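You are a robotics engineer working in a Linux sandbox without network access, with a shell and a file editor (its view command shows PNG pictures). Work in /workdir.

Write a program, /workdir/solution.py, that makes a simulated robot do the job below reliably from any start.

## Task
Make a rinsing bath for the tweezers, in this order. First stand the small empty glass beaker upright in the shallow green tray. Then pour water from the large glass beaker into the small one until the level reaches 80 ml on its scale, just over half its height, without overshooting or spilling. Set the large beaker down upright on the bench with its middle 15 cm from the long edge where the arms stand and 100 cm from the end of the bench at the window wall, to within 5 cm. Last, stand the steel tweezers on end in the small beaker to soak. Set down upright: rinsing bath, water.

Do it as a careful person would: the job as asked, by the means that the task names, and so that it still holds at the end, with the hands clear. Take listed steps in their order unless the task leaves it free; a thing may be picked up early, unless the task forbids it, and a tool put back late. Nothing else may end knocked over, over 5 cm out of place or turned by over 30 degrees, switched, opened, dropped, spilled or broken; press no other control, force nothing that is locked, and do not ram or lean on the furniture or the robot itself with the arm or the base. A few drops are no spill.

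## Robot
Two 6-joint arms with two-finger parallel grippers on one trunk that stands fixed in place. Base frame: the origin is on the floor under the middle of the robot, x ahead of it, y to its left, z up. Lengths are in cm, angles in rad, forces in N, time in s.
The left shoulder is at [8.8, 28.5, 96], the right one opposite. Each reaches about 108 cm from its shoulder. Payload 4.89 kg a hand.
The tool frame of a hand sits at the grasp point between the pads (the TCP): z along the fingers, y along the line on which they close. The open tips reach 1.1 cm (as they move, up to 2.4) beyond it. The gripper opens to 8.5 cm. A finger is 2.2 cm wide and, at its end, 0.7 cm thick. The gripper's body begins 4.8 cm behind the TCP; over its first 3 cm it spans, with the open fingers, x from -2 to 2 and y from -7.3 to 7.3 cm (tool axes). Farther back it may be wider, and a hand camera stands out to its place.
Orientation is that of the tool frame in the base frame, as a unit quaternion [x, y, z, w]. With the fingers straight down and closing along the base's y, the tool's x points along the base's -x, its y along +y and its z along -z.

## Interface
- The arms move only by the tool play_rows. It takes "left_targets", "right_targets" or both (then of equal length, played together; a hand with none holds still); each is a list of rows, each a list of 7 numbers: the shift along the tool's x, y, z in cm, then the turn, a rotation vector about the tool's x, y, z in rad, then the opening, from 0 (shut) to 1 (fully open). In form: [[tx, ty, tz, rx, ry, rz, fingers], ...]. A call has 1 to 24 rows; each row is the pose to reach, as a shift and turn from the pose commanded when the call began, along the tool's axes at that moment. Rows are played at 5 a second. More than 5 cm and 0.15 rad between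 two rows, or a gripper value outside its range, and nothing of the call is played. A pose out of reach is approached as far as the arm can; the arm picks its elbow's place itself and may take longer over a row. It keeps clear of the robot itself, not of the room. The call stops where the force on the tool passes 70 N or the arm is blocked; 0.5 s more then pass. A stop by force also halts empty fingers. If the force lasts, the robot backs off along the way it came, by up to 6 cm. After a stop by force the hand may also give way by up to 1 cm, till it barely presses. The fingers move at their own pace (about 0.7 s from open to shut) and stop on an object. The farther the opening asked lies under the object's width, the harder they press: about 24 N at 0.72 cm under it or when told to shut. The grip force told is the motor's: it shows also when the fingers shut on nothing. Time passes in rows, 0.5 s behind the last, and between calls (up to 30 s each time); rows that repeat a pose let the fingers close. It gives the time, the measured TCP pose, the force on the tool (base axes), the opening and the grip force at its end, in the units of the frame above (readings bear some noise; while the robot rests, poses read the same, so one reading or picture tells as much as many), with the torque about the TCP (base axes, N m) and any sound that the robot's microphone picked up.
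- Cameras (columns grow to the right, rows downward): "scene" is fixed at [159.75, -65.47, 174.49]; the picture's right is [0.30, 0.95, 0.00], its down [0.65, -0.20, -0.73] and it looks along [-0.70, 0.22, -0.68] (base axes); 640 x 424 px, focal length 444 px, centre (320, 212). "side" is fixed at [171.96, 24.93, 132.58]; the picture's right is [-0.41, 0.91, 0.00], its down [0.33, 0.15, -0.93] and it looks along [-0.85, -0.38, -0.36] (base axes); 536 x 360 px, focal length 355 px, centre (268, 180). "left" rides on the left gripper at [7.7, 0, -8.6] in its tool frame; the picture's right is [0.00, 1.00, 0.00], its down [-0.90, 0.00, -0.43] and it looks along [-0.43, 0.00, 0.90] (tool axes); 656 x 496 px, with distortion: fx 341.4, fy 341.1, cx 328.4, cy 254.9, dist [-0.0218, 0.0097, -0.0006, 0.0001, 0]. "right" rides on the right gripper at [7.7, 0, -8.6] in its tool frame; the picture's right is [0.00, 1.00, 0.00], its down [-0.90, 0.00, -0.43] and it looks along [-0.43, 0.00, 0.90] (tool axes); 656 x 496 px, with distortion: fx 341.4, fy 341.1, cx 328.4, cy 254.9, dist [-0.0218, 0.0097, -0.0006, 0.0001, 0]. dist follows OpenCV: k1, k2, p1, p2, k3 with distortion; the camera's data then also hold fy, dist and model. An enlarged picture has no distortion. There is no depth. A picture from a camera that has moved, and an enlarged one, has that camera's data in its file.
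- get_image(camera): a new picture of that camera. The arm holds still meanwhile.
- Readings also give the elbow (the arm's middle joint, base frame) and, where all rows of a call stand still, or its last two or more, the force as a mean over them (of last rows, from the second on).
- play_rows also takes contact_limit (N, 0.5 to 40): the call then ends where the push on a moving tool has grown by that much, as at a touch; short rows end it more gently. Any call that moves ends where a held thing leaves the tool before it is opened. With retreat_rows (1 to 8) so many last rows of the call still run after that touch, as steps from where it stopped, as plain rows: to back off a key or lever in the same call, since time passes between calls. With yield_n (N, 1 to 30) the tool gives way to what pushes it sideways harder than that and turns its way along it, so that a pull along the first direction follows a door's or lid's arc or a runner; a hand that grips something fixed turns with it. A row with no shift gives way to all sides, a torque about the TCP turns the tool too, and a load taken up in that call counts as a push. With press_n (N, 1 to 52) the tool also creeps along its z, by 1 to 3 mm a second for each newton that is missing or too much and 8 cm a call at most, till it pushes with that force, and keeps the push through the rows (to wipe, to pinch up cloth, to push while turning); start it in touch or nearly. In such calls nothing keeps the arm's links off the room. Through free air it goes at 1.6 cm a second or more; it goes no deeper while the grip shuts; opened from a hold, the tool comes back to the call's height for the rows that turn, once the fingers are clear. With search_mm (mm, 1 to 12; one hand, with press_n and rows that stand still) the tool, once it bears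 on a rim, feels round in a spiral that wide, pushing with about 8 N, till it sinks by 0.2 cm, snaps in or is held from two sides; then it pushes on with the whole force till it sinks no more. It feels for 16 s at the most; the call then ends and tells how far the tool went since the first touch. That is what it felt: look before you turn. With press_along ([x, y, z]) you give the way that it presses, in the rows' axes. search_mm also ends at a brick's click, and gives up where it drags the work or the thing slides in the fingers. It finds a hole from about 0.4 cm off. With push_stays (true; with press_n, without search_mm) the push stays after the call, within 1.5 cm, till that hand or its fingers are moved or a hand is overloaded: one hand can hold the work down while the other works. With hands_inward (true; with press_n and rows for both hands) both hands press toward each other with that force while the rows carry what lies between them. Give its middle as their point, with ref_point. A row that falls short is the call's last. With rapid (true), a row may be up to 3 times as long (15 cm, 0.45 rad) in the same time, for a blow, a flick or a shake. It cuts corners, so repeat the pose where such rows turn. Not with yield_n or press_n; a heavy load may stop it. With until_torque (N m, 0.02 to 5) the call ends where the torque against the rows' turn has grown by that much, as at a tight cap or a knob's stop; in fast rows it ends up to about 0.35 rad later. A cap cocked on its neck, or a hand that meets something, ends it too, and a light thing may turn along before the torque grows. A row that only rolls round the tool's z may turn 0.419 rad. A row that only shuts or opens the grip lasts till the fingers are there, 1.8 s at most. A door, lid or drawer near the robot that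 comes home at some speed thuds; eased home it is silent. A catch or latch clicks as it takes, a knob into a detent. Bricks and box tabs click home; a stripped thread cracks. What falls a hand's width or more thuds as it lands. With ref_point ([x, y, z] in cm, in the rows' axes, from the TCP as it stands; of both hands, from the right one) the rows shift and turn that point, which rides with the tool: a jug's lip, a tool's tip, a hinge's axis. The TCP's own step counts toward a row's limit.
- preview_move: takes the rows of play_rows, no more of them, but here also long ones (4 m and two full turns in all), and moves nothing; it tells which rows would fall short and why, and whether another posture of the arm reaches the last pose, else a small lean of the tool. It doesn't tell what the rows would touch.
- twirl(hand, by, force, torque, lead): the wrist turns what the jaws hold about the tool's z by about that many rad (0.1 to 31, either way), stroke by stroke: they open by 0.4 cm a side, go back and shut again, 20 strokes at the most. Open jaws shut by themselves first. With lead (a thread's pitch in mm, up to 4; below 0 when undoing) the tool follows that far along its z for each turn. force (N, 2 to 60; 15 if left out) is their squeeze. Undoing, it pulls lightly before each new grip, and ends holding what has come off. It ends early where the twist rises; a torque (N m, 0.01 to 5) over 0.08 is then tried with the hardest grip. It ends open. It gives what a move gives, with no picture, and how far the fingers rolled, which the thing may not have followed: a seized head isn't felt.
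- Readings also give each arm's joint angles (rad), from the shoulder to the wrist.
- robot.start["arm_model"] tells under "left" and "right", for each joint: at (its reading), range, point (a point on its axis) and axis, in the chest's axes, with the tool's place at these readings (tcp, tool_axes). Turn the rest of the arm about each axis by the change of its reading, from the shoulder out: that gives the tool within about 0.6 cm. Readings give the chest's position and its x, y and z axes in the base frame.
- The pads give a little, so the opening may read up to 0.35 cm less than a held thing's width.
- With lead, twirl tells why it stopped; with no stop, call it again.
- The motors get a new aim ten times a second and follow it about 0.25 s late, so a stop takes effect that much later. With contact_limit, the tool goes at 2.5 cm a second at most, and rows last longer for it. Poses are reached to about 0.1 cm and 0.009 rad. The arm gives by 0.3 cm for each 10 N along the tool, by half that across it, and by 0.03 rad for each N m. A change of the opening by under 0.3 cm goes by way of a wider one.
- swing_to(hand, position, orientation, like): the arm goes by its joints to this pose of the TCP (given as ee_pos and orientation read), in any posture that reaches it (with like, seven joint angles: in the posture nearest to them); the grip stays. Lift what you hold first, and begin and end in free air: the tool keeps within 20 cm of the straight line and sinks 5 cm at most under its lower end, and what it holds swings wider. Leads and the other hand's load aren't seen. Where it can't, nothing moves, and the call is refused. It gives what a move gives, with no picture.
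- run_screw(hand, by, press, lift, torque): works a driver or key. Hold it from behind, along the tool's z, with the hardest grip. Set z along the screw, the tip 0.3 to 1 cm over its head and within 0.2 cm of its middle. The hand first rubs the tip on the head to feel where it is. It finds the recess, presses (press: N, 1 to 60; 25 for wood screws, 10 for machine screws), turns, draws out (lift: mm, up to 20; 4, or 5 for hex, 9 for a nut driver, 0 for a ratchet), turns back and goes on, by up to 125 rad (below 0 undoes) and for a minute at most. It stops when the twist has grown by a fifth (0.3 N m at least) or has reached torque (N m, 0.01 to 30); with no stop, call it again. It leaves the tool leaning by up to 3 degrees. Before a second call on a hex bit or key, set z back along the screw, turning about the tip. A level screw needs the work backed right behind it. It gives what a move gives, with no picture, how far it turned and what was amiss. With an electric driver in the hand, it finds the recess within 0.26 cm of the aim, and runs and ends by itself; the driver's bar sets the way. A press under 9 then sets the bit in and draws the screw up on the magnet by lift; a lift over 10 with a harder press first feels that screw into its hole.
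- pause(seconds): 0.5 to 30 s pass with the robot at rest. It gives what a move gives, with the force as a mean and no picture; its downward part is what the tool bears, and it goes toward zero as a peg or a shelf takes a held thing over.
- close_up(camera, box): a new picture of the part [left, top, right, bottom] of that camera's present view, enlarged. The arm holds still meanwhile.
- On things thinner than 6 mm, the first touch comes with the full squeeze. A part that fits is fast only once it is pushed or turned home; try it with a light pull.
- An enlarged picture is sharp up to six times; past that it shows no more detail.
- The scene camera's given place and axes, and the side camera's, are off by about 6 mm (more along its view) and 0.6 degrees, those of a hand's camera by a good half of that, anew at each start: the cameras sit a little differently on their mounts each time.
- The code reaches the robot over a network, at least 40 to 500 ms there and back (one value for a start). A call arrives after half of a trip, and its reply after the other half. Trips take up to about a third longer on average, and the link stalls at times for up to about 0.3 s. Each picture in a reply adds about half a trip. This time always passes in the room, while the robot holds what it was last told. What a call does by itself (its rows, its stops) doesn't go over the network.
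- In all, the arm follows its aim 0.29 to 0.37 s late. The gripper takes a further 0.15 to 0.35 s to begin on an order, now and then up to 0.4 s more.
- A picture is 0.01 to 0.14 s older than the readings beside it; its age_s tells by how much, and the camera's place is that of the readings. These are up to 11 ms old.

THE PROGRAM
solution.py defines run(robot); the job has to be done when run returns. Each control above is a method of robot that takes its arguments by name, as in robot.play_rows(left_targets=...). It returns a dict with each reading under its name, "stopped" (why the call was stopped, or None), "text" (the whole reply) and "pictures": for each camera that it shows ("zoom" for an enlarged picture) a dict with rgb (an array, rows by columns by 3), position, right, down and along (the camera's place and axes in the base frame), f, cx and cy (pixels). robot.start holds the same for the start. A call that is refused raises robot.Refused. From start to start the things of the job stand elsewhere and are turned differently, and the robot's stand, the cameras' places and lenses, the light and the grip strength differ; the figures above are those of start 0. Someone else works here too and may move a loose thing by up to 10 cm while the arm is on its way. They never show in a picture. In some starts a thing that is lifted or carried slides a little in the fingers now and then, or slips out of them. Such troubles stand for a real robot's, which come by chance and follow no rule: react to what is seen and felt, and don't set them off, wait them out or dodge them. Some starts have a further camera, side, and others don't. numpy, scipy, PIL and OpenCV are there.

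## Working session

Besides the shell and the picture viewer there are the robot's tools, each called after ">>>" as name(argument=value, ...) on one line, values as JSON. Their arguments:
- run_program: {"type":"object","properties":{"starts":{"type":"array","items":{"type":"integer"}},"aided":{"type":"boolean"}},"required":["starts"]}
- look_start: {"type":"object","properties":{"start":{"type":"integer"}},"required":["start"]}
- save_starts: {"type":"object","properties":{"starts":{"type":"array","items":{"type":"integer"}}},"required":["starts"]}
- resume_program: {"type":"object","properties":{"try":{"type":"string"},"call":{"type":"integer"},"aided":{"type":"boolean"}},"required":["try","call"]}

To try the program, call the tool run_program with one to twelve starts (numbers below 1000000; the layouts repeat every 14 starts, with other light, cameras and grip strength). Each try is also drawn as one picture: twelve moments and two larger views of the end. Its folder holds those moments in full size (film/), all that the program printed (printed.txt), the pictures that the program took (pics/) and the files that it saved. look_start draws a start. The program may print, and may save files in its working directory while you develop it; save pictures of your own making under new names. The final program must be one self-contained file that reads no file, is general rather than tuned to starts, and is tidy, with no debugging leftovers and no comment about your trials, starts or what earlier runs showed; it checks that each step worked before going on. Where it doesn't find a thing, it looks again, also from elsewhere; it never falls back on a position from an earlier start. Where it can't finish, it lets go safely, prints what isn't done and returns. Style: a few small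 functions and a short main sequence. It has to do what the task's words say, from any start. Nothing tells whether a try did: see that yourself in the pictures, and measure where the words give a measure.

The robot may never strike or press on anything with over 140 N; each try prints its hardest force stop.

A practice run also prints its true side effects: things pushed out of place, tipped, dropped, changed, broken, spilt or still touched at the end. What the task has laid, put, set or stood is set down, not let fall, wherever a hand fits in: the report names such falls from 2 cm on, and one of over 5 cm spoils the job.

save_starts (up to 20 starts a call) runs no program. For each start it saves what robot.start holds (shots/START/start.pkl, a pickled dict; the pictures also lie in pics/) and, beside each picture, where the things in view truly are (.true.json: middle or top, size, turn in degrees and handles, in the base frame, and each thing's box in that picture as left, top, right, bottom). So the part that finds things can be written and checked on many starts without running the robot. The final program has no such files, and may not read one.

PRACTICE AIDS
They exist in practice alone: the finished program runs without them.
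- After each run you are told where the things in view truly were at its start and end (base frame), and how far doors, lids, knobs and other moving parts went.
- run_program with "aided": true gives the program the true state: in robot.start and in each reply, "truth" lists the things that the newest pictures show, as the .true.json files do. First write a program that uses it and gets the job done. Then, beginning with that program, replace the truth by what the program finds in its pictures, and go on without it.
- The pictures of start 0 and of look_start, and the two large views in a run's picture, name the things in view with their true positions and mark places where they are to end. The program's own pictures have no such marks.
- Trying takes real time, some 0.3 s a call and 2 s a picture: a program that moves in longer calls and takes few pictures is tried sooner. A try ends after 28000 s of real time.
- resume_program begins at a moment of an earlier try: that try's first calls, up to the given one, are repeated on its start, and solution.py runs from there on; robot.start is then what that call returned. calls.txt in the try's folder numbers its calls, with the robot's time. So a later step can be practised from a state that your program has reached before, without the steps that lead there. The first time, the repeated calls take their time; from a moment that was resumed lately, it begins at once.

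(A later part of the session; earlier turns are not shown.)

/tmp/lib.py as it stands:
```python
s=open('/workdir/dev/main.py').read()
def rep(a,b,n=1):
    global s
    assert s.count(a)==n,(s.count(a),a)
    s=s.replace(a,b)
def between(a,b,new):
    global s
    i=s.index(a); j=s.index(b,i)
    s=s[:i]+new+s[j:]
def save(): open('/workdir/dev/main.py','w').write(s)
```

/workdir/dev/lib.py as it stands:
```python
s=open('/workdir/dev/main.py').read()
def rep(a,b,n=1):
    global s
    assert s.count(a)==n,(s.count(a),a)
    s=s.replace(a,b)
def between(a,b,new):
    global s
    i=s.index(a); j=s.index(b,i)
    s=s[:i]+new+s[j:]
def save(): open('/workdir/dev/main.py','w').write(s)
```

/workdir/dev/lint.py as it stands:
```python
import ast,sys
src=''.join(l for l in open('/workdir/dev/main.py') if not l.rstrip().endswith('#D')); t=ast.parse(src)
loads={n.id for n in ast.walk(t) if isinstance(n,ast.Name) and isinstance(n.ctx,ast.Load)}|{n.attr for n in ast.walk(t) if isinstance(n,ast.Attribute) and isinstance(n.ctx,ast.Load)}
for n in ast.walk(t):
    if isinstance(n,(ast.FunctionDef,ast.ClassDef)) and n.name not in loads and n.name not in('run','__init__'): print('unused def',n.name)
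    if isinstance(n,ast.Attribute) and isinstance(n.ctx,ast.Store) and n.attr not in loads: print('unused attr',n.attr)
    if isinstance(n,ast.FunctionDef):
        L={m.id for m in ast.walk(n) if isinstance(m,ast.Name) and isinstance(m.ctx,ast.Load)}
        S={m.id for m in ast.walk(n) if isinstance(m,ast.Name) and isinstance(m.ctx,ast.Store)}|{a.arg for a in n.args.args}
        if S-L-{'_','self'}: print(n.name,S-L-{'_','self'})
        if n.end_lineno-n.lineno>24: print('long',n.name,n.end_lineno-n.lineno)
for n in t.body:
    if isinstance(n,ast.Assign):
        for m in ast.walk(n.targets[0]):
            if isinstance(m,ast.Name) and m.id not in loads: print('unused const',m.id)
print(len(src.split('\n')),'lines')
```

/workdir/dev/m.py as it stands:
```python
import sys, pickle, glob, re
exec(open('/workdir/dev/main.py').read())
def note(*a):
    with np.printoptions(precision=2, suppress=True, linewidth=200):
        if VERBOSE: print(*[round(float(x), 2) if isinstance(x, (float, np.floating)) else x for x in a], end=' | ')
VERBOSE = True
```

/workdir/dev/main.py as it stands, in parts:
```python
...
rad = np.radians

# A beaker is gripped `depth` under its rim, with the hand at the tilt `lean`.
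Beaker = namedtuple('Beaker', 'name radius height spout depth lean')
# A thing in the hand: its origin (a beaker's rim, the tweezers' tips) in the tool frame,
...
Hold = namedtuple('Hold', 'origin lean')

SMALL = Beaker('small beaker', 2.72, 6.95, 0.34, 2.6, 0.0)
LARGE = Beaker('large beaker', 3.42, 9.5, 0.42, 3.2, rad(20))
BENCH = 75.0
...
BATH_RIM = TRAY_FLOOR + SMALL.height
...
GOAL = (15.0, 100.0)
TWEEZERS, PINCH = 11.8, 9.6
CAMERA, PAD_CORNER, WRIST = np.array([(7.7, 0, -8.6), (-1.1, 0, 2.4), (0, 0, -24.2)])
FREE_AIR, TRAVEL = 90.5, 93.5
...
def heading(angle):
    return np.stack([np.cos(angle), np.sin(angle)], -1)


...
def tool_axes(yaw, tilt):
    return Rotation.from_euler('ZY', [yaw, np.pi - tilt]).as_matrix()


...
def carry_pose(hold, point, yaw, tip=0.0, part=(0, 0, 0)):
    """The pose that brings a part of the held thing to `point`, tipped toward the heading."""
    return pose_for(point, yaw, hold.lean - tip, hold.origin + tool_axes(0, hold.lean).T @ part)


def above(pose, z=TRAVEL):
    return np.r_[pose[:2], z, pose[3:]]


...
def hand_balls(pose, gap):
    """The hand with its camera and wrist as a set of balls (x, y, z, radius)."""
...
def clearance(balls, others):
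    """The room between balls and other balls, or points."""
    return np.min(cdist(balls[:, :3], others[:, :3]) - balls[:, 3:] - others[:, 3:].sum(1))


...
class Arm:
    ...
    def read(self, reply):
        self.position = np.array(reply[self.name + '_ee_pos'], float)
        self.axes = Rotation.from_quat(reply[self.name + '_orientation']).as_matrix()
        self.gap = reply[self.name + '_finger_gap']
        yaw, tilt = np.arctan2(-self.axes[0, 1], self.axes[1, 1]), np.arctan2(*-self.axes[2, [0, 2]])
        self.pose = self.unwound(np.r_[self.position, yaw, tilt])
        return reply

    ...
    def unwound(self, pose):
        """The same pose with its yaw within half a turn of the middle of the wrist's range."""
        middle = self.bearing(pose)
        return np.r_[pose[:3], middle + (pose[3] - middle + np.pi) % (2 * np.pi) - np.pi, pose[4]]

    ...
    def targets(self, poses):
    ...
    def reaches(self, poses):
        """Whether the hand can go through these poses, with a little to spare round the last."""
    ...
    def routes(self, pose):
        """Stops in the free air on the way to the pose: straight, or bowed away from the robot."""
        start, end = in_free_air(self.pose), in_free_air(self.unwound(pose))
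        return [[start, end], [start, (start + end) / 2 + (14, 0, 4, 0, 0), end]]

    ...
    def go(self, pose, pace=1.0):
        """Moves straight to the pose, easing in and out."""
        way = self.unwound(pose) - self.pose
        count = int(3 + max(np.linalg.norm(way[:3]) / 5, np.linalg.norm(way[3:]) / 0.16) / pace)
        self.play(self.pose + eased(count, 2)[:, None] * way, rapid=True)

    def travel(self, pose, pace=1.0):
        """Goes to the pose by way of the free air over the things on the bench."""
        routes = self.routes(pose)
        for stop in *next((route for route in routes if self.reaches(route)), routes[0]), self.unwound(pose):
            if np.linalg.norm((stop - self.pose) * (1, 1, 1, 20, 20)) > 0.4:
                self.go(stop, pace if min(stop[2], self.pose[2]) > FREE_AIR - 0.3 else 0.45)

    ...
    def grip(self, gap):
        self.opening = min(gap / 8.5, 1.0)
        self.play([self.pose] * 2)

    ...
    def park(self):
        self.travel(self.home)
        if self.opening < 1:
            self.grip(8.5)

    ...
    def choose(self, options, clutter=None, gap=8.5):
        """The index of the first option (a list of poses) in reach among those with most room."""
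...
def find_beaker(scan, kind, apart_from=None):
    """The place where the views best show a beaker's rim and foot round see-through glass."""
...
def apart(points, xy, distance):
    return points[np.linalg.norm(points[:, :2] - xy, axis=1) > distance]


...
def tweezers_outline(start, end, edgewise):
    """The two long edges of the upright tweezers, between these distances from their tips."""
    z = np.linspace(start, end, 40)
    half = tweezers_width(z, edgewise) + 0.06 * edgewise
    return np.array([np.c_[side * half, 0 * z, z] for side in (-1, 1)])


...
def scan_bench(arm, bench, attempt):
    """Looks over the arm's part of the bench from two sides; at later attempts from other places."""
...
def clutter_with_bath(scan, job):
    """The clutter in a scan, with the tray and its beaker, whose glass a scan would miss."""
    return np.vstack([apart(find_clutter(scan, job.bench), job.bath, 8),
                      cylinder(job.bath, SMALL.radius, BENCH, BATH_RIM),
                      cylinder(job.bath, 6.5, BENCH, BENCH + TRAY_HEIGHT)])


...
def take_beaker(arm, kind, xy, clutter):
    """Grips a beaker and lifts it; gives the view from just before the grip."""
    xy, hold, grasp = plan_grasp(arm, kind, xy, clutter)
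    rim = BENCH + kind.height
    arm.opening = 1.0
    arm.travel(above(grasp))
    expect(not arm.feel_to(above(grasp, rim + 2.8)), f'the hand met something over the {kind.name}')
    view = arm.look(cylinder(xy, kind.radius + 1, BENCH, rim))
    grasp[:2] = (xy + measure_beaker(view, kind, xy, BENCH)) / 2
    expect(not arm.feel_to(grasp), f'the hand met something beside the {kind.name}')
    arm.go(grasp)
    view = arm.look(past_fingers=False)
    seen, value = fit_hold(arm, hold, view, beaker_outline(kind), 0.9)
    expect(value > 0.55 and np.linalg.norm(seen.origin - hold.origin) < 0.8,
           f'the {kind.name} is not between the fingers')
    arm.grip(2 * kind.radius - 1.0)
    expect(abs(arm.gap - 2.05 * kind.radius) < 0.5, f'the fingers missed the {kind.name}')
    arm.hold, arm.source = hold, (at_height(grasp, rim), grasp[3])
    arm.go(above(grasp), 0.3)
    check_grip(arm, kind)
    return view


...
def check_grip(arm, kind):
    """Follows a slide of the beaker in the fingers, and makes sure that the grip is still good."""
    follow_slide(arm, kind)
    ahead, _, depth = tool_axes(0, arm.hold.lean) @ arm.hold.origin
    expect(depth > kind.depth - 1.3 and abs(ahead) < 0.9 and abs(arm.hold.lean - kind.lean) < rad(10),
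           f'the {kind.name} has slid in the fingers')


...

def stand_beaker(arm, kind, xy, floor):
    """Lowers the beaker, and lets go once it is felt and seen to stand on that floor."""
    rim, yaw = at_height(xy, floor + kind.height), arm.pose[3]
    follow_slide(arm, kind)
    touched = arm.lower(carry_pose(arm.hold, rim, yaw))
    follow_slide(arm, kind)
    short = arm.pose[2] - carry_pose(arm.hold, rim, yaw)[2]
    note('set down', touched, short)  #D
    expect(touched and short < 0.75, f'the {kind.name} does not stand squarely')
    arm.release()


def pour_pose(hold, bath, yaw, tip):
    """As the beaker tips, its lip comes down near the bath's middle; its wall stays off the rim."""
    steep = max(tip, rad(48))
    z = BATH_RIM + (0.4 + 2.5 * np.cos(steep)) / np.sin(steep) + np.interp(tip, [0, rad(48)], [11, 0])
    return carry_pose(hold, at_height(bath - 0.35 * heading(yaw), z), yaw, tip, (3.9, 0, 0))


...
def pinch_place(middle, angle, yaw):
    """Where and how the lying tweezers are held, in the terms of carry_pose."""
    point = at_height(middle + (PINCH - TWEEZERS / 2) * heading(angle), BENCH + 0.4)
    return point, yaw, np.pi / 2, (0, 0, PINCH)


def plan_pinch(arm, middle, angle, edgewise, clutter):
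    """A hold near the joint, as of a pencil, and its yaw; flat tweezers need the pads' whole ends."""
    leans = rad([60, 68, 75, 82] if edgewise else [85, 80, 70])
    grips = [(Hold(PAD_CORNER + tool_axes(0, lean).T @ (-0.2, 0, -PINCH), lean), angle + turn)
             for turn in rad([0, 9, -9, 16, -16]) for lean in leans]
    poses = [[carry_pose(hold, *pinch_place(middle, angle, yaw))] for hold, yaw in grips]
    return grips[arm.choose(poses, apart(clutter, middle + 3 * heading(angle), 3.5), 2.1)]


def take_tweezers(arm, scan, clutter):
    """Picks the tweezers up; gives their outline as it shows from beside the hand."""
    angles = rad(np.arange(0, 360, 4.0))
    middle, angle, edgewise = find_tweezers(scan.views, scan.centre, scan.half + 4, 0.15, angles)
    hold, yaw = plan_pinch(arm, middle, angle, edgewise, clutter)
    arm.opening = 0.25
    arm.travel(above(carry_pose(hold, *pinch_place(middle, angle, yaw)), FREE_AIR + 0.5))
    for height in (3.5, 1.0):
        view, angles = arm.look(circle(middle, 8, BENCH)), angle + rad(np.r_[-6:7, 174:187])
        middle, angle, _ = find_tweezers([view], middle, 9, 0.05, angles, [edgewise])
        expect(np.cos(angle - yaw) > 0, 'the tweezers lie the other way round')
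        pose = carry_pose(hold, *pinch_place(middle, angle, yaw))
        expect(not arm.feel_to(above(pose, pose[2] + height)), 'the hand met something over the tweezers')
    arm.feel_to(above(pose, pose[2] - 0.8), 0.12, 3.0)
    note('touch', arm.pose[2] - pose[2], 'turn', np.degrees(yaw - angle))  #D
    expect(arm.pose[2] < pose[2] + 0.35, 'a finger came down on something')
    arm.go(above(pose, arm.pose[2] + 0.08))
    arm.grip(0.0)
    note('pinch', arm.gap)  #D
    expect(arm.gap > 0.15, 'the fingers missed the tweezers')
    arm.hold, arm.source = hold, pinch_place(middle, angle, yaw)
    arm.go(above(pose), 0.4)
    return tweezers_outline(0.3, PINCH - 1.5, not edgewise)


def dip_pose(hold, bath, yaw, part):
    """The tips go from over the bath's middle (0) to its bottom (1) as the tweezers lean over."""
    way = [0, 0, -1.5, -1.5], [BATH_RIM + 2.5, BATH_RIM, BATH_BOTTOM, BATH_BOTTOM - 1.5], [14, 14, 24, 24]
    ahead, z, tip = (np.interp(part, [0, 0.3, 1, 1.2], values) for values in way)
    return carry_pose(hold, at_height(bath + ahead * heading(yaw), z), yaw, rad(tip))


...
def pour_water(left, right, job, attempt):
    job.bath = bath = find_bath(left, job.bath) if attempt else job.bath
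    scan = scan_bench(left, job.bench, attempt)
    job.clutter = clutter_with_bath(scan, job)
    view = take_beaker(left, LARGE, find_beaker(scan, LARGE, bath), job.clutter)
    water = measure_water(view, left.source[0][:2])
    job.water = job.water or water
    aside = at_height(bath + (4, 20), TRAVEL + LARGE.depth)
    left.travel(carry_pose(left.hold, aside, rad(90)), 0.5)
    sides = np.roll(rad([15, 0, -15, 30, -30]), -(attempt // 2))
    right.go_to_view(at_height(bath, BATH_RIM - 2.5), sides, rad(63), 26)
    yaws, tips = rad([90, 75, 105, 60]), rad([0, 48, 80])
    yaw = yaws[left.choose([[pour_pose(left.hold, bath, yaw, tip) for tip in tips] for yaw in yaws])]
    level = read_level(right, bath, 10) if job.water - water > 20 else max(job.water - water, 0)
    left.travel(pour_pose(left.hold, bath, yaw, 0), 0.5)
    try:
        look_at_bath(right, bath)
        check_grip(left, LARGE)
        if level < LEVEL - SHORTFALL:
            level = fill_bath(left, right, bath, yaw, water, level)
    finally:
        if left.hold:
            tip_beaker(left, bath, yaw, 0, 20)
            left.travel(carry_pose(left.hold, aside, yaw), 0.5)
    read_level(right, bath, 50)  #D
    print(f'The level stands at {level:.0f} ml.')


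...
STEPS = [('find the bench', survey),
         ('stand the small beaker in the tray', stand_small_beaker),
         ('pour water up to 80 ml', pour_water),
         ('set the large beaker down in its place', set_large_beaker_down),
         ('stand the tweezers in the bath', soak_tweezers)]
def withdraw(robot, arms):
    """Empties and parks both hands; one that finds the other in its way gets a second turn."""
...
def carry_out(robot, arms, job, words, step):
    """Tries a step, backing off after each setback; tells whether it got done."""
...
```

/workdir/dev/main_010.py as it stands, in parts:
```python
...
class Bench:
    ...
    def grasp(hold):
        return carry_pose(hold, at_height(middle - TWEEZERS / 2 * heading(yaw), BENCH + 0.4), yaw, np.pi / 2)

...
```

```bash
cd /workdir; python3 - <<'E'
import glob,collections
R=[eval(l) for f in glob.glob('runs/027_*/reach.txt') for l in open(f)]
print(len(R))
for k in R[0]['r']: print(k, dict(collections.Counter(r['r'][k] for r in R)))
for r in R:
    bad=[k for k,v in r['r'].items() if v is None]
    if bad: print(bad,{k:v for k,v in r.items() if k!='r'})
E
```

```text
180
looks {0: 175, 3: 1, 2: 4}
grasps {0: 172, 1: 8}
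lookl {0: 175, 3: 3, 2: 2}
graspl {0: 172, 2: 3, 1: 2, 4: 1, 3: 2}
aside {0: 173, None: 7}
watch {0: 158, 1: 20, 2: 2}
pour {0: 164, 1: 6, None: 9, 3: 1}
pinch1 {0: 146, 3: 8, 1: 8, None: 9, 6: 1, 2: 4, 4: 2, 5: 1, 7: 1}
dip1 {0: 174, 3: 3, 5: 1, 4: 1, 1: 1}
see1 {0: 179, 1: 1}
pinch0 {0: 168, 2: 1, None: 8, 3: 3}
dip0 {0: 159, 3: 12, 1: 5, 5: 1, 4: 3}
see0 {0: 179, 1: 1}
['pinch1', 'pinch0'] {'edge': 33, 'bath': [47.8, -9.5], 'L': [54.5, 14.6, 145], 'S': [55.7, 25.1, -63], 'T': [36.2, -46.3, -178]}
['pinch1', 'pinch0'] {'edge': 28, 'bath': [38.3, -13.9], 'L': [32.7, 15.4, 111], 'S': [50.0, 28.7, -125], 'T': [31.4, -41.5, -160]}
['aside'] {'edge': 63, 'bath': [89.3, 11.5], 'L': [71.2, 29.5, -3], 'S': [66.3, 25.0, 177], 'T': [64.1, -29.0, 174]}
['pinch1', 'pinch0'] {'edge': 33, 'bath': [56.4, -0.4], 'L': [55.7, 12.3, 100], 'S': [49.0, 22.5, 78], 'T': [37.2, -32.6, -156]}
['aside', 'pour'] {'edge': 63, 'bath': [85.0, -2.9], 'L': [80.0, 20.8, 144], 'S': [89.9, 28.7, -107], 'T': [85.9, -36.9, 61]}
['pinch1', 'pinch0'] {'edge': 28, 'bath': [47.6, 1.3], 'L': [48.5, 9.5, 49], 'S': [53.7, 20.3, -80], 'T': [34.3, -32.7, 151]}
['aside', 'pour'] {'edge': 63, 'bath': [83.8, -3.6], 'L': [79.6, 31.8, 125], 'S': [68.0, 25.7, -56], 'T': [77.6, -22.7, 37]}
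['aside', 'pour'] {'edge': 63, 'bath': [90.0, -1.5], 'L': [88.0, 25.9, -41], 'S': [68.9, 29.7, 0], 'T': [83.6, -33.5, 58]}
['pinch1', 'pinch0'] {'edge': 28, 'bath': [47.5, -3.6], 'L': [51.0, 18.8, -89], 'S': [49.8, 25.2, -88], 'T': [30.3, -29.0, -101]}
['pour'] {'edge': 48, 'bath': [73.1, -15.2], 'L': [75.5, 11.4, 85], 'S': [61.0, 17.3, 57], 'T': [68.2, -53.2, -166]}
['pour'] {'edge': 48, 'bath': [74.9, -13.9], 'L': [65.7, 17.5, 162], 'S': [69.1, 27.0, -67], 'T': [59.3, -57.5, 149]}
['pinch1', 'pinch0'] {'edge': 28, 'bath': [54.6, -16.8], 'L': [38.9, 10.6, -107], 'S': [40.6, 19.7, 60], 'T': [30.1, -33.8, -123]}
['pinch1'] {'edge': 63, 'bath': [80.6, 6.5], 'L': [72.5, 19.8, -87], 'S': [77.3, 24.5, -77], 'T': [89.4, -32.9, 0]}
['aside', 'pour'] {'edge': 63, 'bath': [88.6, 4.1], 'L': [88.2, 12.1, -86], 'S': [72.5, 38.4, 31], 'T': [80.0, -49.1, -138]}
['pinch0'] {'edge': 28, 'bath': [47.9, -17.2], 'L': [53.1, -1.1, -110], 'S': [55.8, 10.0, 15], 'T': [30.0, -48.0, -117]}
['aside', 'pour'] {'edge': 63, 'bath': [89.0, 1.8], 'L': [77.6, 25.3, -162], 'S': [83.4, 29.6, 103], 'T': [84.6, -23.0, 64]}
['aside', 'pour'] {'edge': 63, 'bath': [90.5, -2.3], 'L': [74.9, 23.3, -62], 'S': [90.3, 34.6, 172], 'T': [87.0, -18.6, -37]}
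['pinch1'] {'edge': 28, 'bath': [32.5, -7.0], 'L': [39.7, 8.9, 168], 'S': [37.7, 11.2, -116], 'T': [39.1, -42.5, 148]}
['pinch1', 'pinch0'] {'edge': 28, 'bath': [33.9, -3.6], 'L': [55.9, 18.6, -108], 'S': [51.9, 10.4, -42], 'T': [37.7, -33.4, -159]}
['pour'] {'edge': 48, 'bath': [72.0, -17.7], 'L': [75.8, -0.9, -20], 'S': [71.5, 19.7, 74], 'T': [53.2, -41.9, 134]}
```

```bash
cd /workdir
cat > dev/reach2.py <<'E'
def run(robot):
    left, right = arms = Arm(robot, 'left'), Arm(robot, 'right')
    left.other, right.other = right, left
    for a in arms: a.park()
    log=open('reach.txt','w',buffering=1)
    def why(arm,poses,route=True):
        ps=arm.routes(poses[0])[0]+poses
        stops = [arm.pose] + [arm.unwound(p) for p in ps]
        n=22//len(ps)
        coarse=np.vstack([np.linspace(a, b, n + 1)[1:] for a, b in zip(stops, stops[1:])])
        try: t=robot.preview_move(**arm.targets(coarse))['text']
        except robot.Refused as e: t='REFUSED '+str(e)
        return 'ok' if 'every row is in reach' in t else f'n={n} '+t[:330].replace('\n',' ')
    for T in ([36.2, -46.3, -178],[31.4, -41.5, -160],[37.2, -32.6, -156],[34.3, -32.7, 151],[30.3, -29.0, -101],[30.0, -48.0, -117],[39.1, -42.5, 148]):
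        a=rad(T[2]); xy=np.array(T[:2])
        for lean in (60,82,90,100,115):
            h=Hold(PAD_CORNER + tool_axes(0, rad(lean)).T @ (-0.2, 0, -PINCH), rad(lean))
            p=carry_pose(h,*pinch_place(xy,a,a)); m=np.r_[p[:3],p[3]+np.pi,-p[4]]
            print(T,lean,p[:3].round(1),why(right,[p]),file=log)
            print('      mirrored',why(right,[m]),file=log)
    hold = Hold(tool_axes(0, LARGE.lean).T @ (0, 0, LARGE.depth), LARGE.lean)
    for b in ([73.1,-15.2],[85,-2.9],[89,1.8]):
        b=np.array(b)
        for yaw in (120,90,60,45,30):
            print(b,yaw,why(left,[pour_pose(hold,b,rad(yaw),t) for t in rad([0,48,80])]),file=log)
    print(robot.start['arm_model'],file=log)
E
(grep -v '#D$' dev/main.py; cat dev/reach2.py) > solution.py
```

```text
(no output)
```

>>> run_program(starts=[7])

```text
start 7: the program ran to its end; ended at 26 s after 89 calls; force stops 0; side effects: none; picture: runs/028_start7/film.png
truly, at the start (base frame, cm): small rinsing beaker middle [35.0, 21.5, 78.5], turned 55.0 degrees; good cell tray top [51.3, -5.8, 75.2], turned 133.0 degrees; water beaker middle [53.4, 13.9, 79.7], turned 70.0 degrees; bench back strip top [41.0, -60.0, 75.0], turned 90.0 degrees; iron plug middle [70.5, -24.5, 79.6], turned 90.0 degrees; power strip switch middle [70.5, -5.0, 78.5], turned to 12.0 degrees (shut -12.0, open 12.0); brown scrap bowl middle [74.0, -36.5, 76.4], turned 90.0 degrees; blue sponge bowl middle [55.2, 32.0, 78.4], turned 90.0 degrees; aluminium heat sink middle [59.5, -39.5, 76.4], turned 102.0 degrees; iron stand middle [83.0, -17.0, 77.1], turned 90.0 degrees; sliding cell contact middle [66.2, 20.3, 78.5], slid to 0.0 (shut 0.0, open 1.5); lithium cell middle [68.0, 28.2, 76.3],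 turned 180.0 degrees; lithium cell middle [68.0, 30.8, 76.3], turned 180.0 degrees; lithium cell middle [68.0, 33.4, 76.3], turned 180.0 degrees; load test key middle [70.2, 19.0, 77.8], slid to -0.0 (shut 0.0, open 0.3); lithium cell middle [68.0, 36.0, 76.3], turned -180.0 degrees
truly, at the end (base frame, cm): small rinsing beaker middle [35.0, 21.5, 78.5], turned 55.0 degrees; good cell tray top [51.3, -5.8, 75.2], turned 133.0 degrees; water beaker middle [53.4, 13.9, 79.7], turned 70.0 degrees; bench back strip top [41.0, -60.0, 75.0], turned 90.0 degrees; steel tweezers middle [43.2, -48.4, 75.4], turned 72.0 degrees; mint pen cup middle [59.5, -50.5, 79.6], turned 90.0 degrees; blue sponge bowl middle [55.2, 32.0, 78.4], turned 90.0 degrees; sponge middle [42.0, 37.0, 76.6]; glue gun middle [65.7, -66.7, 76.3], turned 82.0 degrees; glue gun trigger middle [65.6, -66.2, 76.3], turned to -0.0 degrees (shut 0.0, open 20.0); lithium cell middle [68.0, 43.8, 76.3], turned -180.0 degrees; lithium cell middle [68.0, 41.2, 76.3], turned 180.0 degrees; lithium cell middle [68.0, 38.6, 76.3], turned -180.0 degrees; tweezers leg middle [44.1, -47.3, 75.4], turned to -0.0 degrees (shut 0.0, open 5.0); bench rag middle [40.7, 56.3, 75.3], its own corners [[47.6, 48.8, 75.3], [48.0, 62.8, 75.3], [34.1, 63.5, 75.5], [33.7, 49.6, 75.3]], 100% lying open; lithium cell middle [68.0, 36.0, 76.3], turned -180.0 degrees
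truly, parts that move: power strip switch turns from -12 (shut) to 12 (open) degrees: 12 at the start, 12 to 12 on the way, 12 at the end; sliding cell contact slides from 0 (shut) to 15 (open) mm: 0 at the start, 0 to 0 on the way, 0 at the end; load test key slides from 0 (shut) to 3 (open) mm: -0 at the start, -0 to -0 on the way, -0 at the end; glue gun trigger turns from 0 (shut) to 20 (open) degrees: -0 at the start, -0 to -0 on the way, -0 at the end; tweezers leg turns from 0 (shut) to 5 (open) degrees: -0 at the start, -0 to -0 on the way, -0 at the end
```

```bash
cd /workdir; cut -c1-260 runs/028_start7/reach.txt | head -90; tail -1 runs/028_start7/reach.txt | cut -c1-2500
```

```text
[36.2, -46.3, -178] 60 [ 32.3 -46.4  77.8] n=7 right hand would fall short: row 14, 15, 16, 17, 18, 19, 20, 21 (row 14: the arm would meet the robot's body; short by 2.8 cm and 0.297 rad; no clear posture reaches the last pose from here; it does with the tool 
      mirrored n=7 right hand would fall short: row 14, 15, 16, 17, 18, 19, 20, 21 (row 14: the arm would meet the robot's body; short by 4.0 cm and 0.07 rad; no clear posture reaches the last pose from here; it does with the tool turned by [-0.017, 0.262, 0.0
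[36.2, -46.3, -178] 82 [ 33.3 -46.4  77.7] n=7 right hand would fall short: row 19, 20, 21 (row 19: the arm would meet the robot's body; short by 1.9 cm and 0.0 rad; another posture of the arm reaches the last pose)
      mirrored n=7 right hand would fall short: row 19, 20, 21 (row 19: the arm would meet the robot's body; short by 1.7 cm and 0.0 rad; another posture of the arm reaches the last pose)
[36.2, -46.3, -178] 90 [ 33.6 -46.4  77.6] ok
      mirrored ok
[36.2, -46.3, -178] 100 [ 34.  -46.4  77.4] ok
      mirrored ok
[36.2, -46.3, -178] 115 [ 34.5 -46.4  76.9] ok
      mirrored ok
[31.4, -41.5, -160] 60 [ 27.7 -42.9  77.8] n=7 right hand would fall short: row 13, 14, 15, 16, 17, 18, 19, 20, 21 (row 13: the arm would meet the robot's body; short by 0.7 cm and 0.052 rad; no clear posture reaches the last pose from here; it does with the t
      mirrored n=7 right hand would fall short: row 13, 14, 15, 16, 17, 18, 19, 20, 21 (row 13: the arm would meet the robot's body; short by 3.4 cm and 0.07 rad; no clear posture reaches the last pose from here; it does with the tool turned by [-0.175, 0.489,
[31.4, -41.5, -160] 82 [ 28.6 -42.5  77.7] n=7 right hand would fall short: row 17, 18, 19, 20, 21 (row 17: the arm would meet the robot's body; short by 0.7 cm and 0.0 rad; another posture of the arm reaches the last pose)
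      mirrored n=7 right hand would fall short: row 17, 18, 19, 20, 21 (row 17: the arm would meet the robot's body; short by 0.7 cm and 0.0 rad; another posture of the arm reaches the last pose)
[31.4, -41.5, -160] 90 [ 29.  -42.4  77.6] n=7 right hand would fall short: row 19, 20, 21 (row 19: the arm would meet the robot's body; short by 2.2 cm and 0.0 rad; another posture of the arm reaches the last pose)
      mirrored n=7 right hand would fall short: row 19, 20, 21 (row 19: the arm would meet the robot's body; short by 2.2 cm and 0.0 rad; another posture of the arm reaches the last pose)
[31.4, -41.5, -160] 100 [ 29.3 -42.3  77.4] ok
      mirrored ok
[31.4, -41.5, -160] 115 [ 29.8 -42.1  76.9] ok
      mirrored ok
[37.2, -32.6, -156] 60 [ 33.6 -34.2  77.8] n=7 right hand would fall short: row 15, 16, 17, 18, 19, 20, 21 (row 15: the arm would meet the robot's body; short by 1.7 cm and 0.0 rad; no clear posture reaches the last pose from here; it does with the tool turned
      mirrored n=7 right hand would fall short: row 15, 16, 17, 18, 19, 20, 21 (row 15: the arm would meet the robot's body; short by 2.2 cm and 0.0 rad; no clear posture reaches the last pose from here; it does with the tool turned by [-0.227, 0.105, -0.087] 
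[37.2, -32.6, -156] 82 [ 34.5 -33.8  77.7] n=7 right hand would fall short: row 20, 21 (row 20: the arm would meet the robot's body; short by 0.4 cm and 0.0 rad; no clear posture reaches the last pose from here; it does with the tool turned by [0.244, 0.105, 0
      mirrored n=7 right hand would fall short: row 20, 21 (row 20: the arm would meet the robot's body; short by 0.4 cm and 0.0 rad; no clear posture reaches the last pose from here; it does with the tool turned by [-0.244, 0.087, -0.017] rad about the base a
[37.2, -32.6, -156] 90 [ 34.8 -33.7  77.6] ok
      mirrored ok
[37.2, -32.6, -156] 100 [ 35.2 -33.5  77.4] ok
      mirrored ok
[37.2, -32.6, -156] 115 [ 35.7 -33.3  76.9] ok
      mirrored ok
[34.3, -32.7, 151] 60 [ 30.8 -30.8  77.8] n=7 right hand would fall short: row 15, 16, 17, 18, 19, 20, 21 (row 15: the arm would meet the robot's body; short by 0.6 cm and 0.0 rad; another posture of the arm reaches the last pose)
      mirrored n=7 right hand would fall short: row 15, 16, 17, 18, 19, 20, 21 (row 15: the arm would meet the robot's body; short by 0.4 cm and 0.0 rad; another posture of the arm reaches the last pose)
[34.3, -32.7, 151] 82 [ 31.7 -31.3  77.7] n=7 right hand would fall short: row 20, 21 (row 20: the arm would meet the robot's body; short by 1.7 cm and 0.0 rad; no clear posture reaches the last pose from here; it does with the tool turned by [0.227, -0.122, 0
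      mirrored n=7 right hand would fall short: row 20, 21 (row 20: the arm would meet the robot's body; short by 1.6 cm and 0.0 rad; no clear posture reaches the last pose from here; it does with the tool turned by [-0.227, 0.122, -0.035] rad about the base a
[34.3, -32.7, 151] 90 [ 32.  -31.4  77.6] ok
      mirrored ok
[34.3, -32.7, 151] 100 [ 32.4 -31.6  77.4] ok
      mirrored ok
[34.3, -32.7, 151] 115 [ 32.8 -31.9  76.9] ok
      mirrored ok
[30.3, -29.0, -101] 60 [ 29.5 -32.9  77.8] n=7 right hand would fall short: row 14, 15, 16, 17, 18, 19, 20, 21 (row 14: the arm would meet the robot's body; short by 2.0 cm and 0.087 rad; another posture of the arm reaches the last pose)
      mirrored n=7 right hand would fall short: row 14, 15, 16, 17, 18, 19, 20, 21 (row 14: the arm would meet the robot's body; short by 3.6 cm and 0.14 rad; another posture of the arm reaches the last pose)
[30.3, -29.0, -101] 82 [ 29.7 -31.9  77.7] n=7 right hand would fall short: row 19, 20, 21 (row 19: the arm would meet the robot's body; short by 0.8 cm and 0.0 rad; no clear posture reaches the last pose from here; it does with the tool turned by [0.052, 0.26
      mirrored n=7 right hand would fall short: row 19, 20, 21 (row 19: the arm would meet the robot's body; short by 0.8 cm and 0.0 rad; no clear posture reaches the last pose from here; it does with the tool turned by [-0.052, -0.262, -0.035] rad about the b
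[30.3, -29.0, -101] 90 [ 29.8 -31.6  77.6] n=7 right hand would fall short: row 20, 21 (row 20: the arm would meet the robot's body; short by 0.7 cm and 0.0 rad; no clear posture reaches the last pose from here; it does with the tool turned by [0.052, 0.262, 0
      mirrored n=7 right hand would fall short: row 20, 21 (row 20: the arm would meet the robot's body; short by 0.7 cm and 0.0 rad; no clear posture reaches the last pose from here; it does with the tool turned by [-0.052, -0.262, 0.0] rad about the base axe
[30.3, -29.0, -101] 100 [ 29.9 -31.2  77.4] ok
      mirrored ok
[30.3, -29.0, -101] 115 [ 30.  -30.7  76.9] ok
      mirrored ok
[30.0, -48.0, -117] 60 [ 28.2 -51.5  77.8] ok
      mirrored ok
[30.0, -48.0, -117] 82 [ 28.7 -50.6  77.7] n=7 right hand would fall short: row 20, 21 (row 20: the arm would meet the robot's body; short by 2.3 cm and 0.0 rad; no clear posture reaches the last pose from here; it does with the tool turned by [0.122, 0.227, 0
      mirrored n=7 right hand would fall short: row 20, 21 (row 20: the arm would meet the robot's body; short by 2.3 cm and 0.0 rad; no clear posture reaches the last pose from here; it does with the tool turned by [-0.244, -0.087, -0.017] rad about the base 
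[30.0, -48.0, -117] 90 [ 28.8 -50.3  77.6] n=7 right hand would fall short: row 19, 20, 21 (row 19: the arm would meet the robot's body; short by 0.6 cm and 0.0 rad; no clear posture reaches the last pose from here; it does with the tool turned by [0.122, 0.22
      mirrored n=7 right hand would fall short: row 19, 20, 21 (row 19: the arm would meet the robot's body; short by 0.6 cm and 0.0 rad; no clear posture reaches the last pose from here; it does with the tool turned by [-0.122, -0.227, 0.0] rad about the base
[30.0, -48.0, -117] 100 [ 29.  -50.   77.4] n=7 right hand would fall short: row 20, 21 (row 20: the arm would meet the robot's body; short by 2.5 cm and 0.0 rad; no clear posture reaches the last pose from here; it does with the tool turned by [0.122, 0.227, 
      mirrored n=7 right hand would fall short: row 20, 21 (row 20: the arm would meet the robot's body; short by 2.5 cm and 0.0 rad; no clear posture reaches the last pose from here; it does with the tool turned by [-0.122, -0.227, 0.052] rad about the base a
[30.0, -48.0, -117] 115 [ 29.2 -49.5  76.9] ok
      mirrored ok
[39.1, -42.5, 148] 60 [ 35.8 -40.4  77.8] n=7 right hand would fall short: row 15, 16, 17, 18, 19, 20, 21 (row 15: the arm would meet the robot's body; short by 2.1 cm and 0.0 rad; another posture of the arm reaches the last pose)
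      mirrored n=7 right hand would fall short: row 15, 16, 17, 18, 19, 20, 21 (row 15: the arm would meet the robot's body; short by 1.9 cm and 0.0 rad; another posture of the arm reaches the last pose)
[39.1, -42.5, 148] 82 [ 36.6 -40.9  77.7] ok
      mirrored ok
[39.1, -42.5, 148] 90 [ 36.9 -41.1  77.6] ok
      mirrored ok
[39.1, -42.5, 148] 100 [ 37.2 -41.3  77.4] ok
      mirrored ok
[39.1, -42.5, 148] 115 [ 37.7 -41.6  76.9] ok
      mirrored ok
[ 73.1 -15.2] 120 n=4 left hand would fall short: row 8, 9, 10, 11, 12, 13, 14 (row 8: joint 3 at its end (1 is at the shoulder); short by 10.7 cm and 0.314 rad; another posture of the arm reaches the last pose)
[ 73.1 -15.2] 90 n=4 left hand would fall short: row 8, 9, 10, 11, 12, 13, 14 (row 8: joint 3 at its end (1 is at the shoulder); short by 6.8 cm and 0.157 rad; another posture of the arm reaches the last pose)
[ 73.1 -15.2] 60 n=4 left hand would fall short: row 8, 9, 10, 11, 12 (row 8: joint 3 at its end (1 is at the shoulder); short by 1.0 cm and 0.017 rad; another posture of the arm reaches the last pose)
[ 73.1 -15.2] 45 ok
[ 73.1 -15.2] 30 n=4 left hand would fall short: row 18, 19, 20 (row 18: joint 3 at its end (1 is at the shoulder); short by 0.5 cm and 0.175 rad; no clear posture reaches the last pose from here; it does with the tool turned by [-0.227, -0.122, 0.454] rad abo
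[85.  -2.9] 120 n=4 left hand would fall short: row 8, 9, 10, 11, 12, 13, 14 (row 8: joint 3 at its end (1 is at the shoulder); short by 11.4 cm and 0.367 rad; another posture of the arm reaches the last pose)
[85.  -2.9] 90 n=4 left hand would fall short: row 8, 9, 10, 11, 12, 13, 14 (row 8: joint 3 at its end (1 is at the shoulder); short by 7.2 cm and 0.175 rad; another posture of the arm reaches the last pose)
[85.  -2.9] 60 n=4 left hand would fall short: row 8, 9, 10, 11, 12, 13, 19, 20 (row 8: joint 3 at its end (1 is at the shoulder); short by 1.1 cm and 0.017 rad; no clear posture reaches the last pose from here; it does with the tool turned by [-0.07, -0.105, 
[85.  -2.9] 45 n=4 left hand would fall short: row 16, 17, 18, 19, 20 (row 16: joint 3 at its end (1 is at the shoulder); short by 1.7 cm and 0.209 rad; no clear posture reaches the last pose from here; it does with the tool turned by [-0.192, -0.192, 0.454] r
[85.  -2.9] 30 n=4 left hand would fall short: row 15, 16, 17, 18, 19, 20 (row 15: joint 3 at its end (1 is at the shoulder); short by 0.4 cm and 0.052 rad; no clear posture reaches the last pose from here)
[89.   1.8] 120 n=4 left hand would fall short: row 8, 9, 10, 11, 12, 13, 14, 15 (row 8: joint 3 at its end (1 is at the shoulder); short by 12.1 cm and 0.401 rad; another posture of the arm reaches the last pose)
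[89.   1.8] 90 n=4 left hand would fall short: row 8, 9, 10, 11, 12, 13, 14, 15 (row 8: joint 3 at its end (1 is at the shoulder); short by 7.8 cm and 0.192 rad; another posture of the arm reaches the last pose)
[89.   1.8] 60 n=4 left hand would fall short: row 8, 9, 10, 11, 12, 13, 14, 15, 16, 17, 18, 19, 20 (row 8: joint 3 at its end (1 is at the shoulder); short by 1.7 cm and 0.035 rad; no clear posture reaches the last pose from here; it does with the tool turned
[89.   1.8] 45 n=4 left hand would fall short: row 15, 16, 17, 18, 19, 20 (row 15: joint 3 at its end (1 is at the shoulder); short by 1.7 cm and 0.209 rad; no clear posture reaches the last pose from here)
[89.   1.8] 30 n=4 left hand would fall short: row 15, 16, 17, 18, 19, 20 (row 15: joint 3 at its end (1 is at the shoulder); short by 1.3 cm and 0.157 rad; no clear posture reaches the last pose from here)
{'left': {'at': [-0.0075, 0.0473, 0.0, 1.5865, 1.63398, 1.57045, -0.00733], 'range': [[-2.96706, 2.96706], [-1.65806, 1.95477], [0.0, 0.0], [0.03491, 2.86234], [-1.15192, 4.76475], [-2.96706, 2.96706], [-3.05433, 3.05433]], 'point': [[6.0, 42.0, 0.0], [6.1, 28
{'left': {'at': [-0.0075, 0.0473, 0.0, 1.5865, 1.63398, 1.57045, -0.00733], 'range': [[-2.96706, 2.96706], [-1.65806, 1.95477], [0.0, 0.0], [0.03491, 2.86234], [-1.15192, 4.76475], [-2.96706, 2.96706], [-3.05433, 3.05433]], 'point': [[6.0, 42.0, 0.0], [6.1, 28.2, 0.0], [6.1, 28.2, 0.0], [8.01, 41.31, 42.45], [47.13, 41.61, 39.98], [47.23, 28.91, 39.98], [57.23, 28.98, 29.99]], 'axis': [[0.0, 0.0, -1.0], [-0.0074, 1.0, 0.0], [0.0, 0.0, 0.0], [-0.0074, 1.0, 0.0], [0.0074, -1.0, 0.0], [1.0, 0.0074, 0.0002], [-0.0002, 0.0003, 1.0]], 'slides': [False, False, False, False, False, False, False], 'tcp': [57.23, 28.97, 15.78], 'tool_axes': [[-1.0, -0.0002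, -0.0002], [-0.0002, 1.0, -0.0003], [0.0002, -0.0003, -1.0]]}, 'right': {'at': [0.08604, 0.31713, 0.0, 1.41756, 1.73468, 1.5708, 0.08604], 'range': [[-2.96706, 2.96706], [-1.65806, 1.95477], [0.0, 0.0], [0.03491, 2.86234], [-1.15192, 4.76475], [-2.96706, 2.96706], [-3.05433, 3.05433]], 'point': [[6.0, -42.0, 0.0], [4.81, -28.25, 0.0], [4.81, -28.25, 0.0], [19.15, -40.16, 40.38], [57.68, -36.84, 33.99], [56.59, -24.19, 33.99], [66.55, -23.33, 23.99]], 'axis': [[0.0, 0.0, 1.0], [-0.0859, 0.9963, 0.0], [0.0, 0.0, 0.0], [-0.0859, 0.9963, 0.0], [0.0859, -0.9963, 0.0], [-0.9963, -0.0859, 0.0], [0.0, 0.0, -1.0]], 'slides': [False, False, False, False, False, False, False], 'tcp': [66.55, -23.33, 9.78], 'tool_axes': [[-1.0, -0.0001, 0.0], [-0.0001, 1.0, 0.0], [0.0, 0.0, -1.0]]}}
```

```bash
cd /workdir; python3 - <<'E'
exec(open('/workdir/dev/lib.py').read())
rep("TWEEZERS, PINCH = 11.8, 9.6","TWEEZERS, PINCH = 11.8, 8.9")
rep("CAMERA, PAD_CORNER, WRIST = np.array([(7.7, 0, -8.6), (-1.1, 0, 2.4), (0, 0, -24.2)])","CAMERA, PAD_END, WRIST = np.array([(7.7, 0, -8.6), (0, 0, 2.4), (0, 0, -24.2)])")
between("def plan_pinch(","def take_tweezers(",'''def pencil_hold(lean):
    """A hold near the tweezers' joint, with the pads' lower corner just past their middle line."""
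    return Hold(PAD_END + tool_axes(0, lean).T @ (1.1 * abs(np.cos(lean)) - 0.2, 0, -PINCH), lean)


def plan_pinch(arm, middle, angle, edgewise, clutter):
    """A hold and its yaw. Tweezers that lie flat are so low that they need the pads' whole ends."""
    leans = rad([60, 70, 80, 90, 100] if edgewise else [85, 78, 92, 68, 100])
    grips = [(pencil_hold(lean), angle + turn) for turn in rad([0, 9, -9, 16, -16]) for lean in leans]
    poses = [[carry_pose(hold, *pinch_place(middle, angle, yaw))] for hold, yaw in grips]
    return grips[arm.choose(poses, apart(clutter, middle + 3 * heading(angle), 3.5), 2.1)]


''')
rep("tweezers_outline(0.3, PINCH - 1.5, not edgewise)","tweezers_outline(0.3, PINCH - 1.0, not edgewise)")
rep("# A beaker is gripped `depth` under its rim, with the hand at the tilt `lean`.","# A beaker is gripped `depth` under its rim, with the hand at the tilt `lean`, and raised by `lift`.")
rep("'name radius height spout depth lean')","'name radius height spout depth lean lift')")
rep("2.72, 6.95, 0.34, 2.6, 0.0)","2.72, 6.95, 0.34, 2.6, 0.0, 14.15)")
rep("3.42, 9.5, 0.42, 3.2, rad(20))","3.42, 9.5, 0.42, 3.2, rad(20), 3.5)")
rep("    arm.go(above(grasp), 0.3)\n    check_grip(arm, kind)","    arm.go(above(grasp, grasp[2] + kind.lift), 0.3)\n    check_grip(arm, kind)")
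rep('''def stand_beaker(arm''','''def carry_low(arm, pose, clutter):
    """Carries the full beaker to the pose; where the way is free, it stays just off the bench."""
    low = above(arm.unwound(pose), arm.pose[2])
    balls = np.vstack([[*hand_balls(stop, arm.gap), (*stop[:3] - (0, 0, 4.3), 4.2)]
                       for stop in np.linspace(arm.pose, low, 20)])
    note('carry low', clearance(balls, apart(clutter, arm.pose[:2], 5.5)))  #D
    if clearance(balls, apart(clutter, arm.pose[:2], 5.5)) > 1.2 and arm.reaches([low]):
        arm.go(low, 0.5)
    else:
        arm.travel(pose, 0.5)


def stand_beaker(arm''')
rep("    left.travel(carry_pose(left.hold, aside, rad(90)), 0.5)\n","    carry_low(left, carry_pose(left.hold, aside, rad(90)), job.clutter)\n")
rep("rad([90, 75, 105, 60]), rad([0, 48, 80])","rad([90, 75, 105, 60, 45]), rad([0, 48, 80])")
save()
E
python3 dev/lint.py; grep -n "PAD_CORNER" dev/main.py
python3 - <<'E'
exec(open('/workdir/dev/m.py').read())
for l in (60,70,85,90,100):
    h=pencil_hold(rad(l)); p=carry_pose(h,*pinch_place(np.array([50.,0]),0,0))
    c=p[:3]+np.array([(-1.1,0,2.4),(1.1,0,2.4)])@tool_axes(*p[3:]).T
    d=dip_pose(h,np.array([0.,0]),0,1); e=d[:3]+np.array([(-1.1,0,2.4),(1.1,0,2.4),(8.2,0,-9.6),WRIST])@tool_axes(*d[3:]).T
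    print(l,(c[:,[0,2]]-(50-5.9,75)).round(2).tolist(),'dip',(e[:,[0,2]]-(0,BATH_RIM)).round(1).tolist())
E
grep -n "SETBACK\|tweezers\|pinch" runs/020_start126/debug.txt runs/020_start132/debug.txt runs/016_start113/debug.txt | cut -c1-150
```

```text
long calibrate 26
stand_small_beaker {'right'}
1008 lines
60 [[9.85, 0.2], [7.95, 1.3]] dip [[2.7, 2.1], [0.9, 0.8], [-11.9, 6.3], [-13.8, 23.0]]
70 [[9.93, 0.2], [7.87, 0.95]] dip [[2.7, 2.2], [1.2, 0.6], [-12.4, 3.8], [-17.2, 19.9]]
85 [[10.0, 0.2], [7.8, 0.39]] dip [[2.7, 2.2], [1.7, 0.3], [-12.3, -0.1], [-21.0, 14.2]]
90 [[10.0, 0.2], [7.8, 0.2]] dip [[2.8, 2.2], [1.9, 0.2], [-12.0, -1.4], [-22.0, 12.0]]
100 [[9.98, 0.58], [7.82, 0.2]] dip [[2.4, 2.4], [1.9, 0.2], [-11.5, -3.7], [-23.7, 7.7]]
runs/020_start126/debug.txt:131:192  248.5 tweezers [ 65.3  -39.85] 76.0 0.56 True
runs/020_start126/debug.txt:134:196  255.0 tweezers [ 65.25 -39.75] 77.0 0.63 True
runs/020_start126/debug.txt:135:198  260.9 tweezers [ 73.35 -42.7 ] 83.0 0.2 True
runs/020_start126/debug.txt:136:198  260.9 SETBACK the tweezers are not in sight
runs/020_start126/debug.txt:151:228  291.6 tweezers [ 73.4 -40.6] 88.0 0.53 True
runs/020_start126/debug.txt:154:232  298.1 tweezers [ 73.3 -40.6] 90.0 0.67 True
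runs/020_start126/debug.txt:155:234  304.1 tweezers [ 73.3  -40.55] 90.0 0.66 True
runs/020_start126/debug.txt:158:238  313.3 pinch 0.36
runs/020_start126/debug.txt:160:239  316.5 SETBACK the load has slipped out of the right hand
runs/020_start126/debug.txt:176:268  342.4 tweezers [ 82.55 -41.35] 112.0 0.9 False
runs/020_start126/debug.txt:179:272  348.5 tweezers [ 82.45 -41.35] 112.0 0.91 False
runs/020_start126/debug.txt:180:274  354.4 tweezers [ 82.5  -41.45] 111.0 0.91 False
runs/020_start126/debug.txt:183:278  363.4 pinch 0.79
runs/020_start126/debug.txt:188:281  369.2 SETBACK the load has slipped out of the right hand
runs/020_start126/debug.txt:203:309  395.5 tweezers [ 82.7 -41.9] 112.0 0.9 False
runs/020_start126/debug.txt:206:313  402.7 tweezers [ 82.75 -42.1 ] 112.0 0.92 False
runs/020_start126/debug.txt:207:315  408.6 tweezers [ 82.8  -42.25] 112.0 0.92 False
runs/020_start126/debug.txt:210:319  418.3 pinch 0.83
runs/020_start132/debug.txt:34: 53   69.2 SETBACK the small beaker has slid in the fingers
runs/020_start132/debug.txt:155:234  338.3 tweezers [ 38.55 -52.  ] 28.0 0.71 True
runs/020_start132/debug.txt:158:238  345.8 tweezers [ 38.4  -52.05] 29.0 0.62 True
runs/020_start132/debug.txt:159:240  352.1 tweezers [ 38.45 -52.05] 28.0 0.7 True
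runs/020_start132/debug.txt:162:244  362.4 pinch 0.37
runs/020_start132/debug.txt:165:245  365.8 SETBACK the load has slipped out of the right hand
runs/020_start132/debug.txt:176:269  391.8 tweezers [ 48.3 -47.5] 48.0 0.88 False
runs/020_start132/debug.txt:179:273  398.7 tweezers [ 48.2 -47.6] 49.0 0.92 False
runs/020_start132/debug.txt:180:275  404.8 tweezers [ 48.15 -47.65] 49.0 0.92 False
runs/020_start132/debug.txt:183:279  414.9 pinch 0.83
runs/016_start113/debug.txt:34: 54   63.3 SETBACK the load has slipped out of the left hand
runs/016_start113/debug.txt:120:186  263.1 tweezers [ 52.45 -43.3 ] 96.0 0.72 True
runs/016_start113/debug.txt:123:190  268.8 tweezers [ 52.35 -43.4 ] 95.0 0.69 True
runs/016_start113/debug.txt:124:192  275.6 tweezers [ 52.3 -43.3] 96.0 0.68 True
runs/016_start113/debug.txt:127:196  286.6 pinch 0.37
runs/016_start113/debug.txt:130:197  290.5 SETBACK the load has slipped out of the right hand
runs/016_start113/debug.txt:141:222  322.7 tweezers [ 50.2  -45.25] 100.0 0.88 False
runs/016_start113/debug.txt:144:226  330.5 tweezers [ 50.15 -45.15] 98.0 0.91 False
runs/016_start113/debug.txt:145:228  336.6 tweezers [ 50.15 -45.3 ] 98.0 0.91 False
runs/016_start113/debug.txt:148:232  347.1 pinch 0.82
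runs/016_start113/debug.txt:151:233  351.0 SETBACK the load has slipped out of the right hand
runs/016_start113/debug.txt:162:257  380.3 tweezers [ 49.15 -45.4 ] 88.0 0.73 True
runs/016_start113/debug.txt:165:261  388.1 tweezers [ 48.95 -45.35] 90.0 0.71 True
runs/016_start113/debug.txt:166:263  394.4 tweezers [ 48.95 -45.35] 90.0 0.7 True
runs/016_start113/debug.txt:169:267  405.4 pinch 0.38
```

```bash
cd /workdir; python3 - <<'E'
exec(open('/workdir/dev/lib.py').read())
rep("TWEEZERS, PINCH = 11.8, 8.9","TWEEZERS, PINCH = 11.8, 9.2")
rep("    arm.go(above(pose), 0.4)\n    return tweezers_outline","    off_the_edge = max(scan.centre[0] - 3 - middle[0], 0)\n    arm.go(above(pose) + (off_the_edge, 0, 0, 0, 0), 0.4)\n    return tweezers_outline")
save()
E
cat > dev/twtest.py <<'E'
_plan=plan_pinch
def run(robot):
    global plan_pinch
    left, right = arms = Arm(robot, 'left'), Arm(robot, 'right')
    left.other, right.other = right, left
    job = SimpleNamespace(water=None)
    for st in STEPS[:2]: carry_out(robot, arms, job, *st)
    job.large=find_beaker(scan_bench(left,job.bench,0),LARGE,job.bath)
    left.park()
    k=int(job.large[1]*10)%3
    note('MODE',k)
    if k<2:
        try:
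            scan=scan_bench(right,job.bench,0)
            take_tweezers(right,scan,clutter_with_bath(scan,job))
            right.go(above(right.pose,80.5),0.5)
            right.hold=None; right.grip(4); right.park()
        except Setback as e:
            note('SETBACK',e); withdraw(robot,arms)
    else:
        def plan_pinch(arm, middle, angle, edgewise, clutter):
            grips = [(pencil_hold(lean), angle + turn) for turn in rad([0, 9, -9, 16, -16]) for lean in rad([100,90])]
            poses = [[carry_pose(hold, *pinch_place(middle, angle, yaw))] for hold, yaw in grips]
            return grips[arm.choose(poses, apart(clutter, middle + 3 * heading(angle), 3.5), 2.1)]
    print(carry_out(robot,arms,job,*STEPS[-1]))
    withdraw(robot,arms)
E
cat dev/main.py dev/twtest.py dev/harness.py > solution.py
```

```text
(no output)
```

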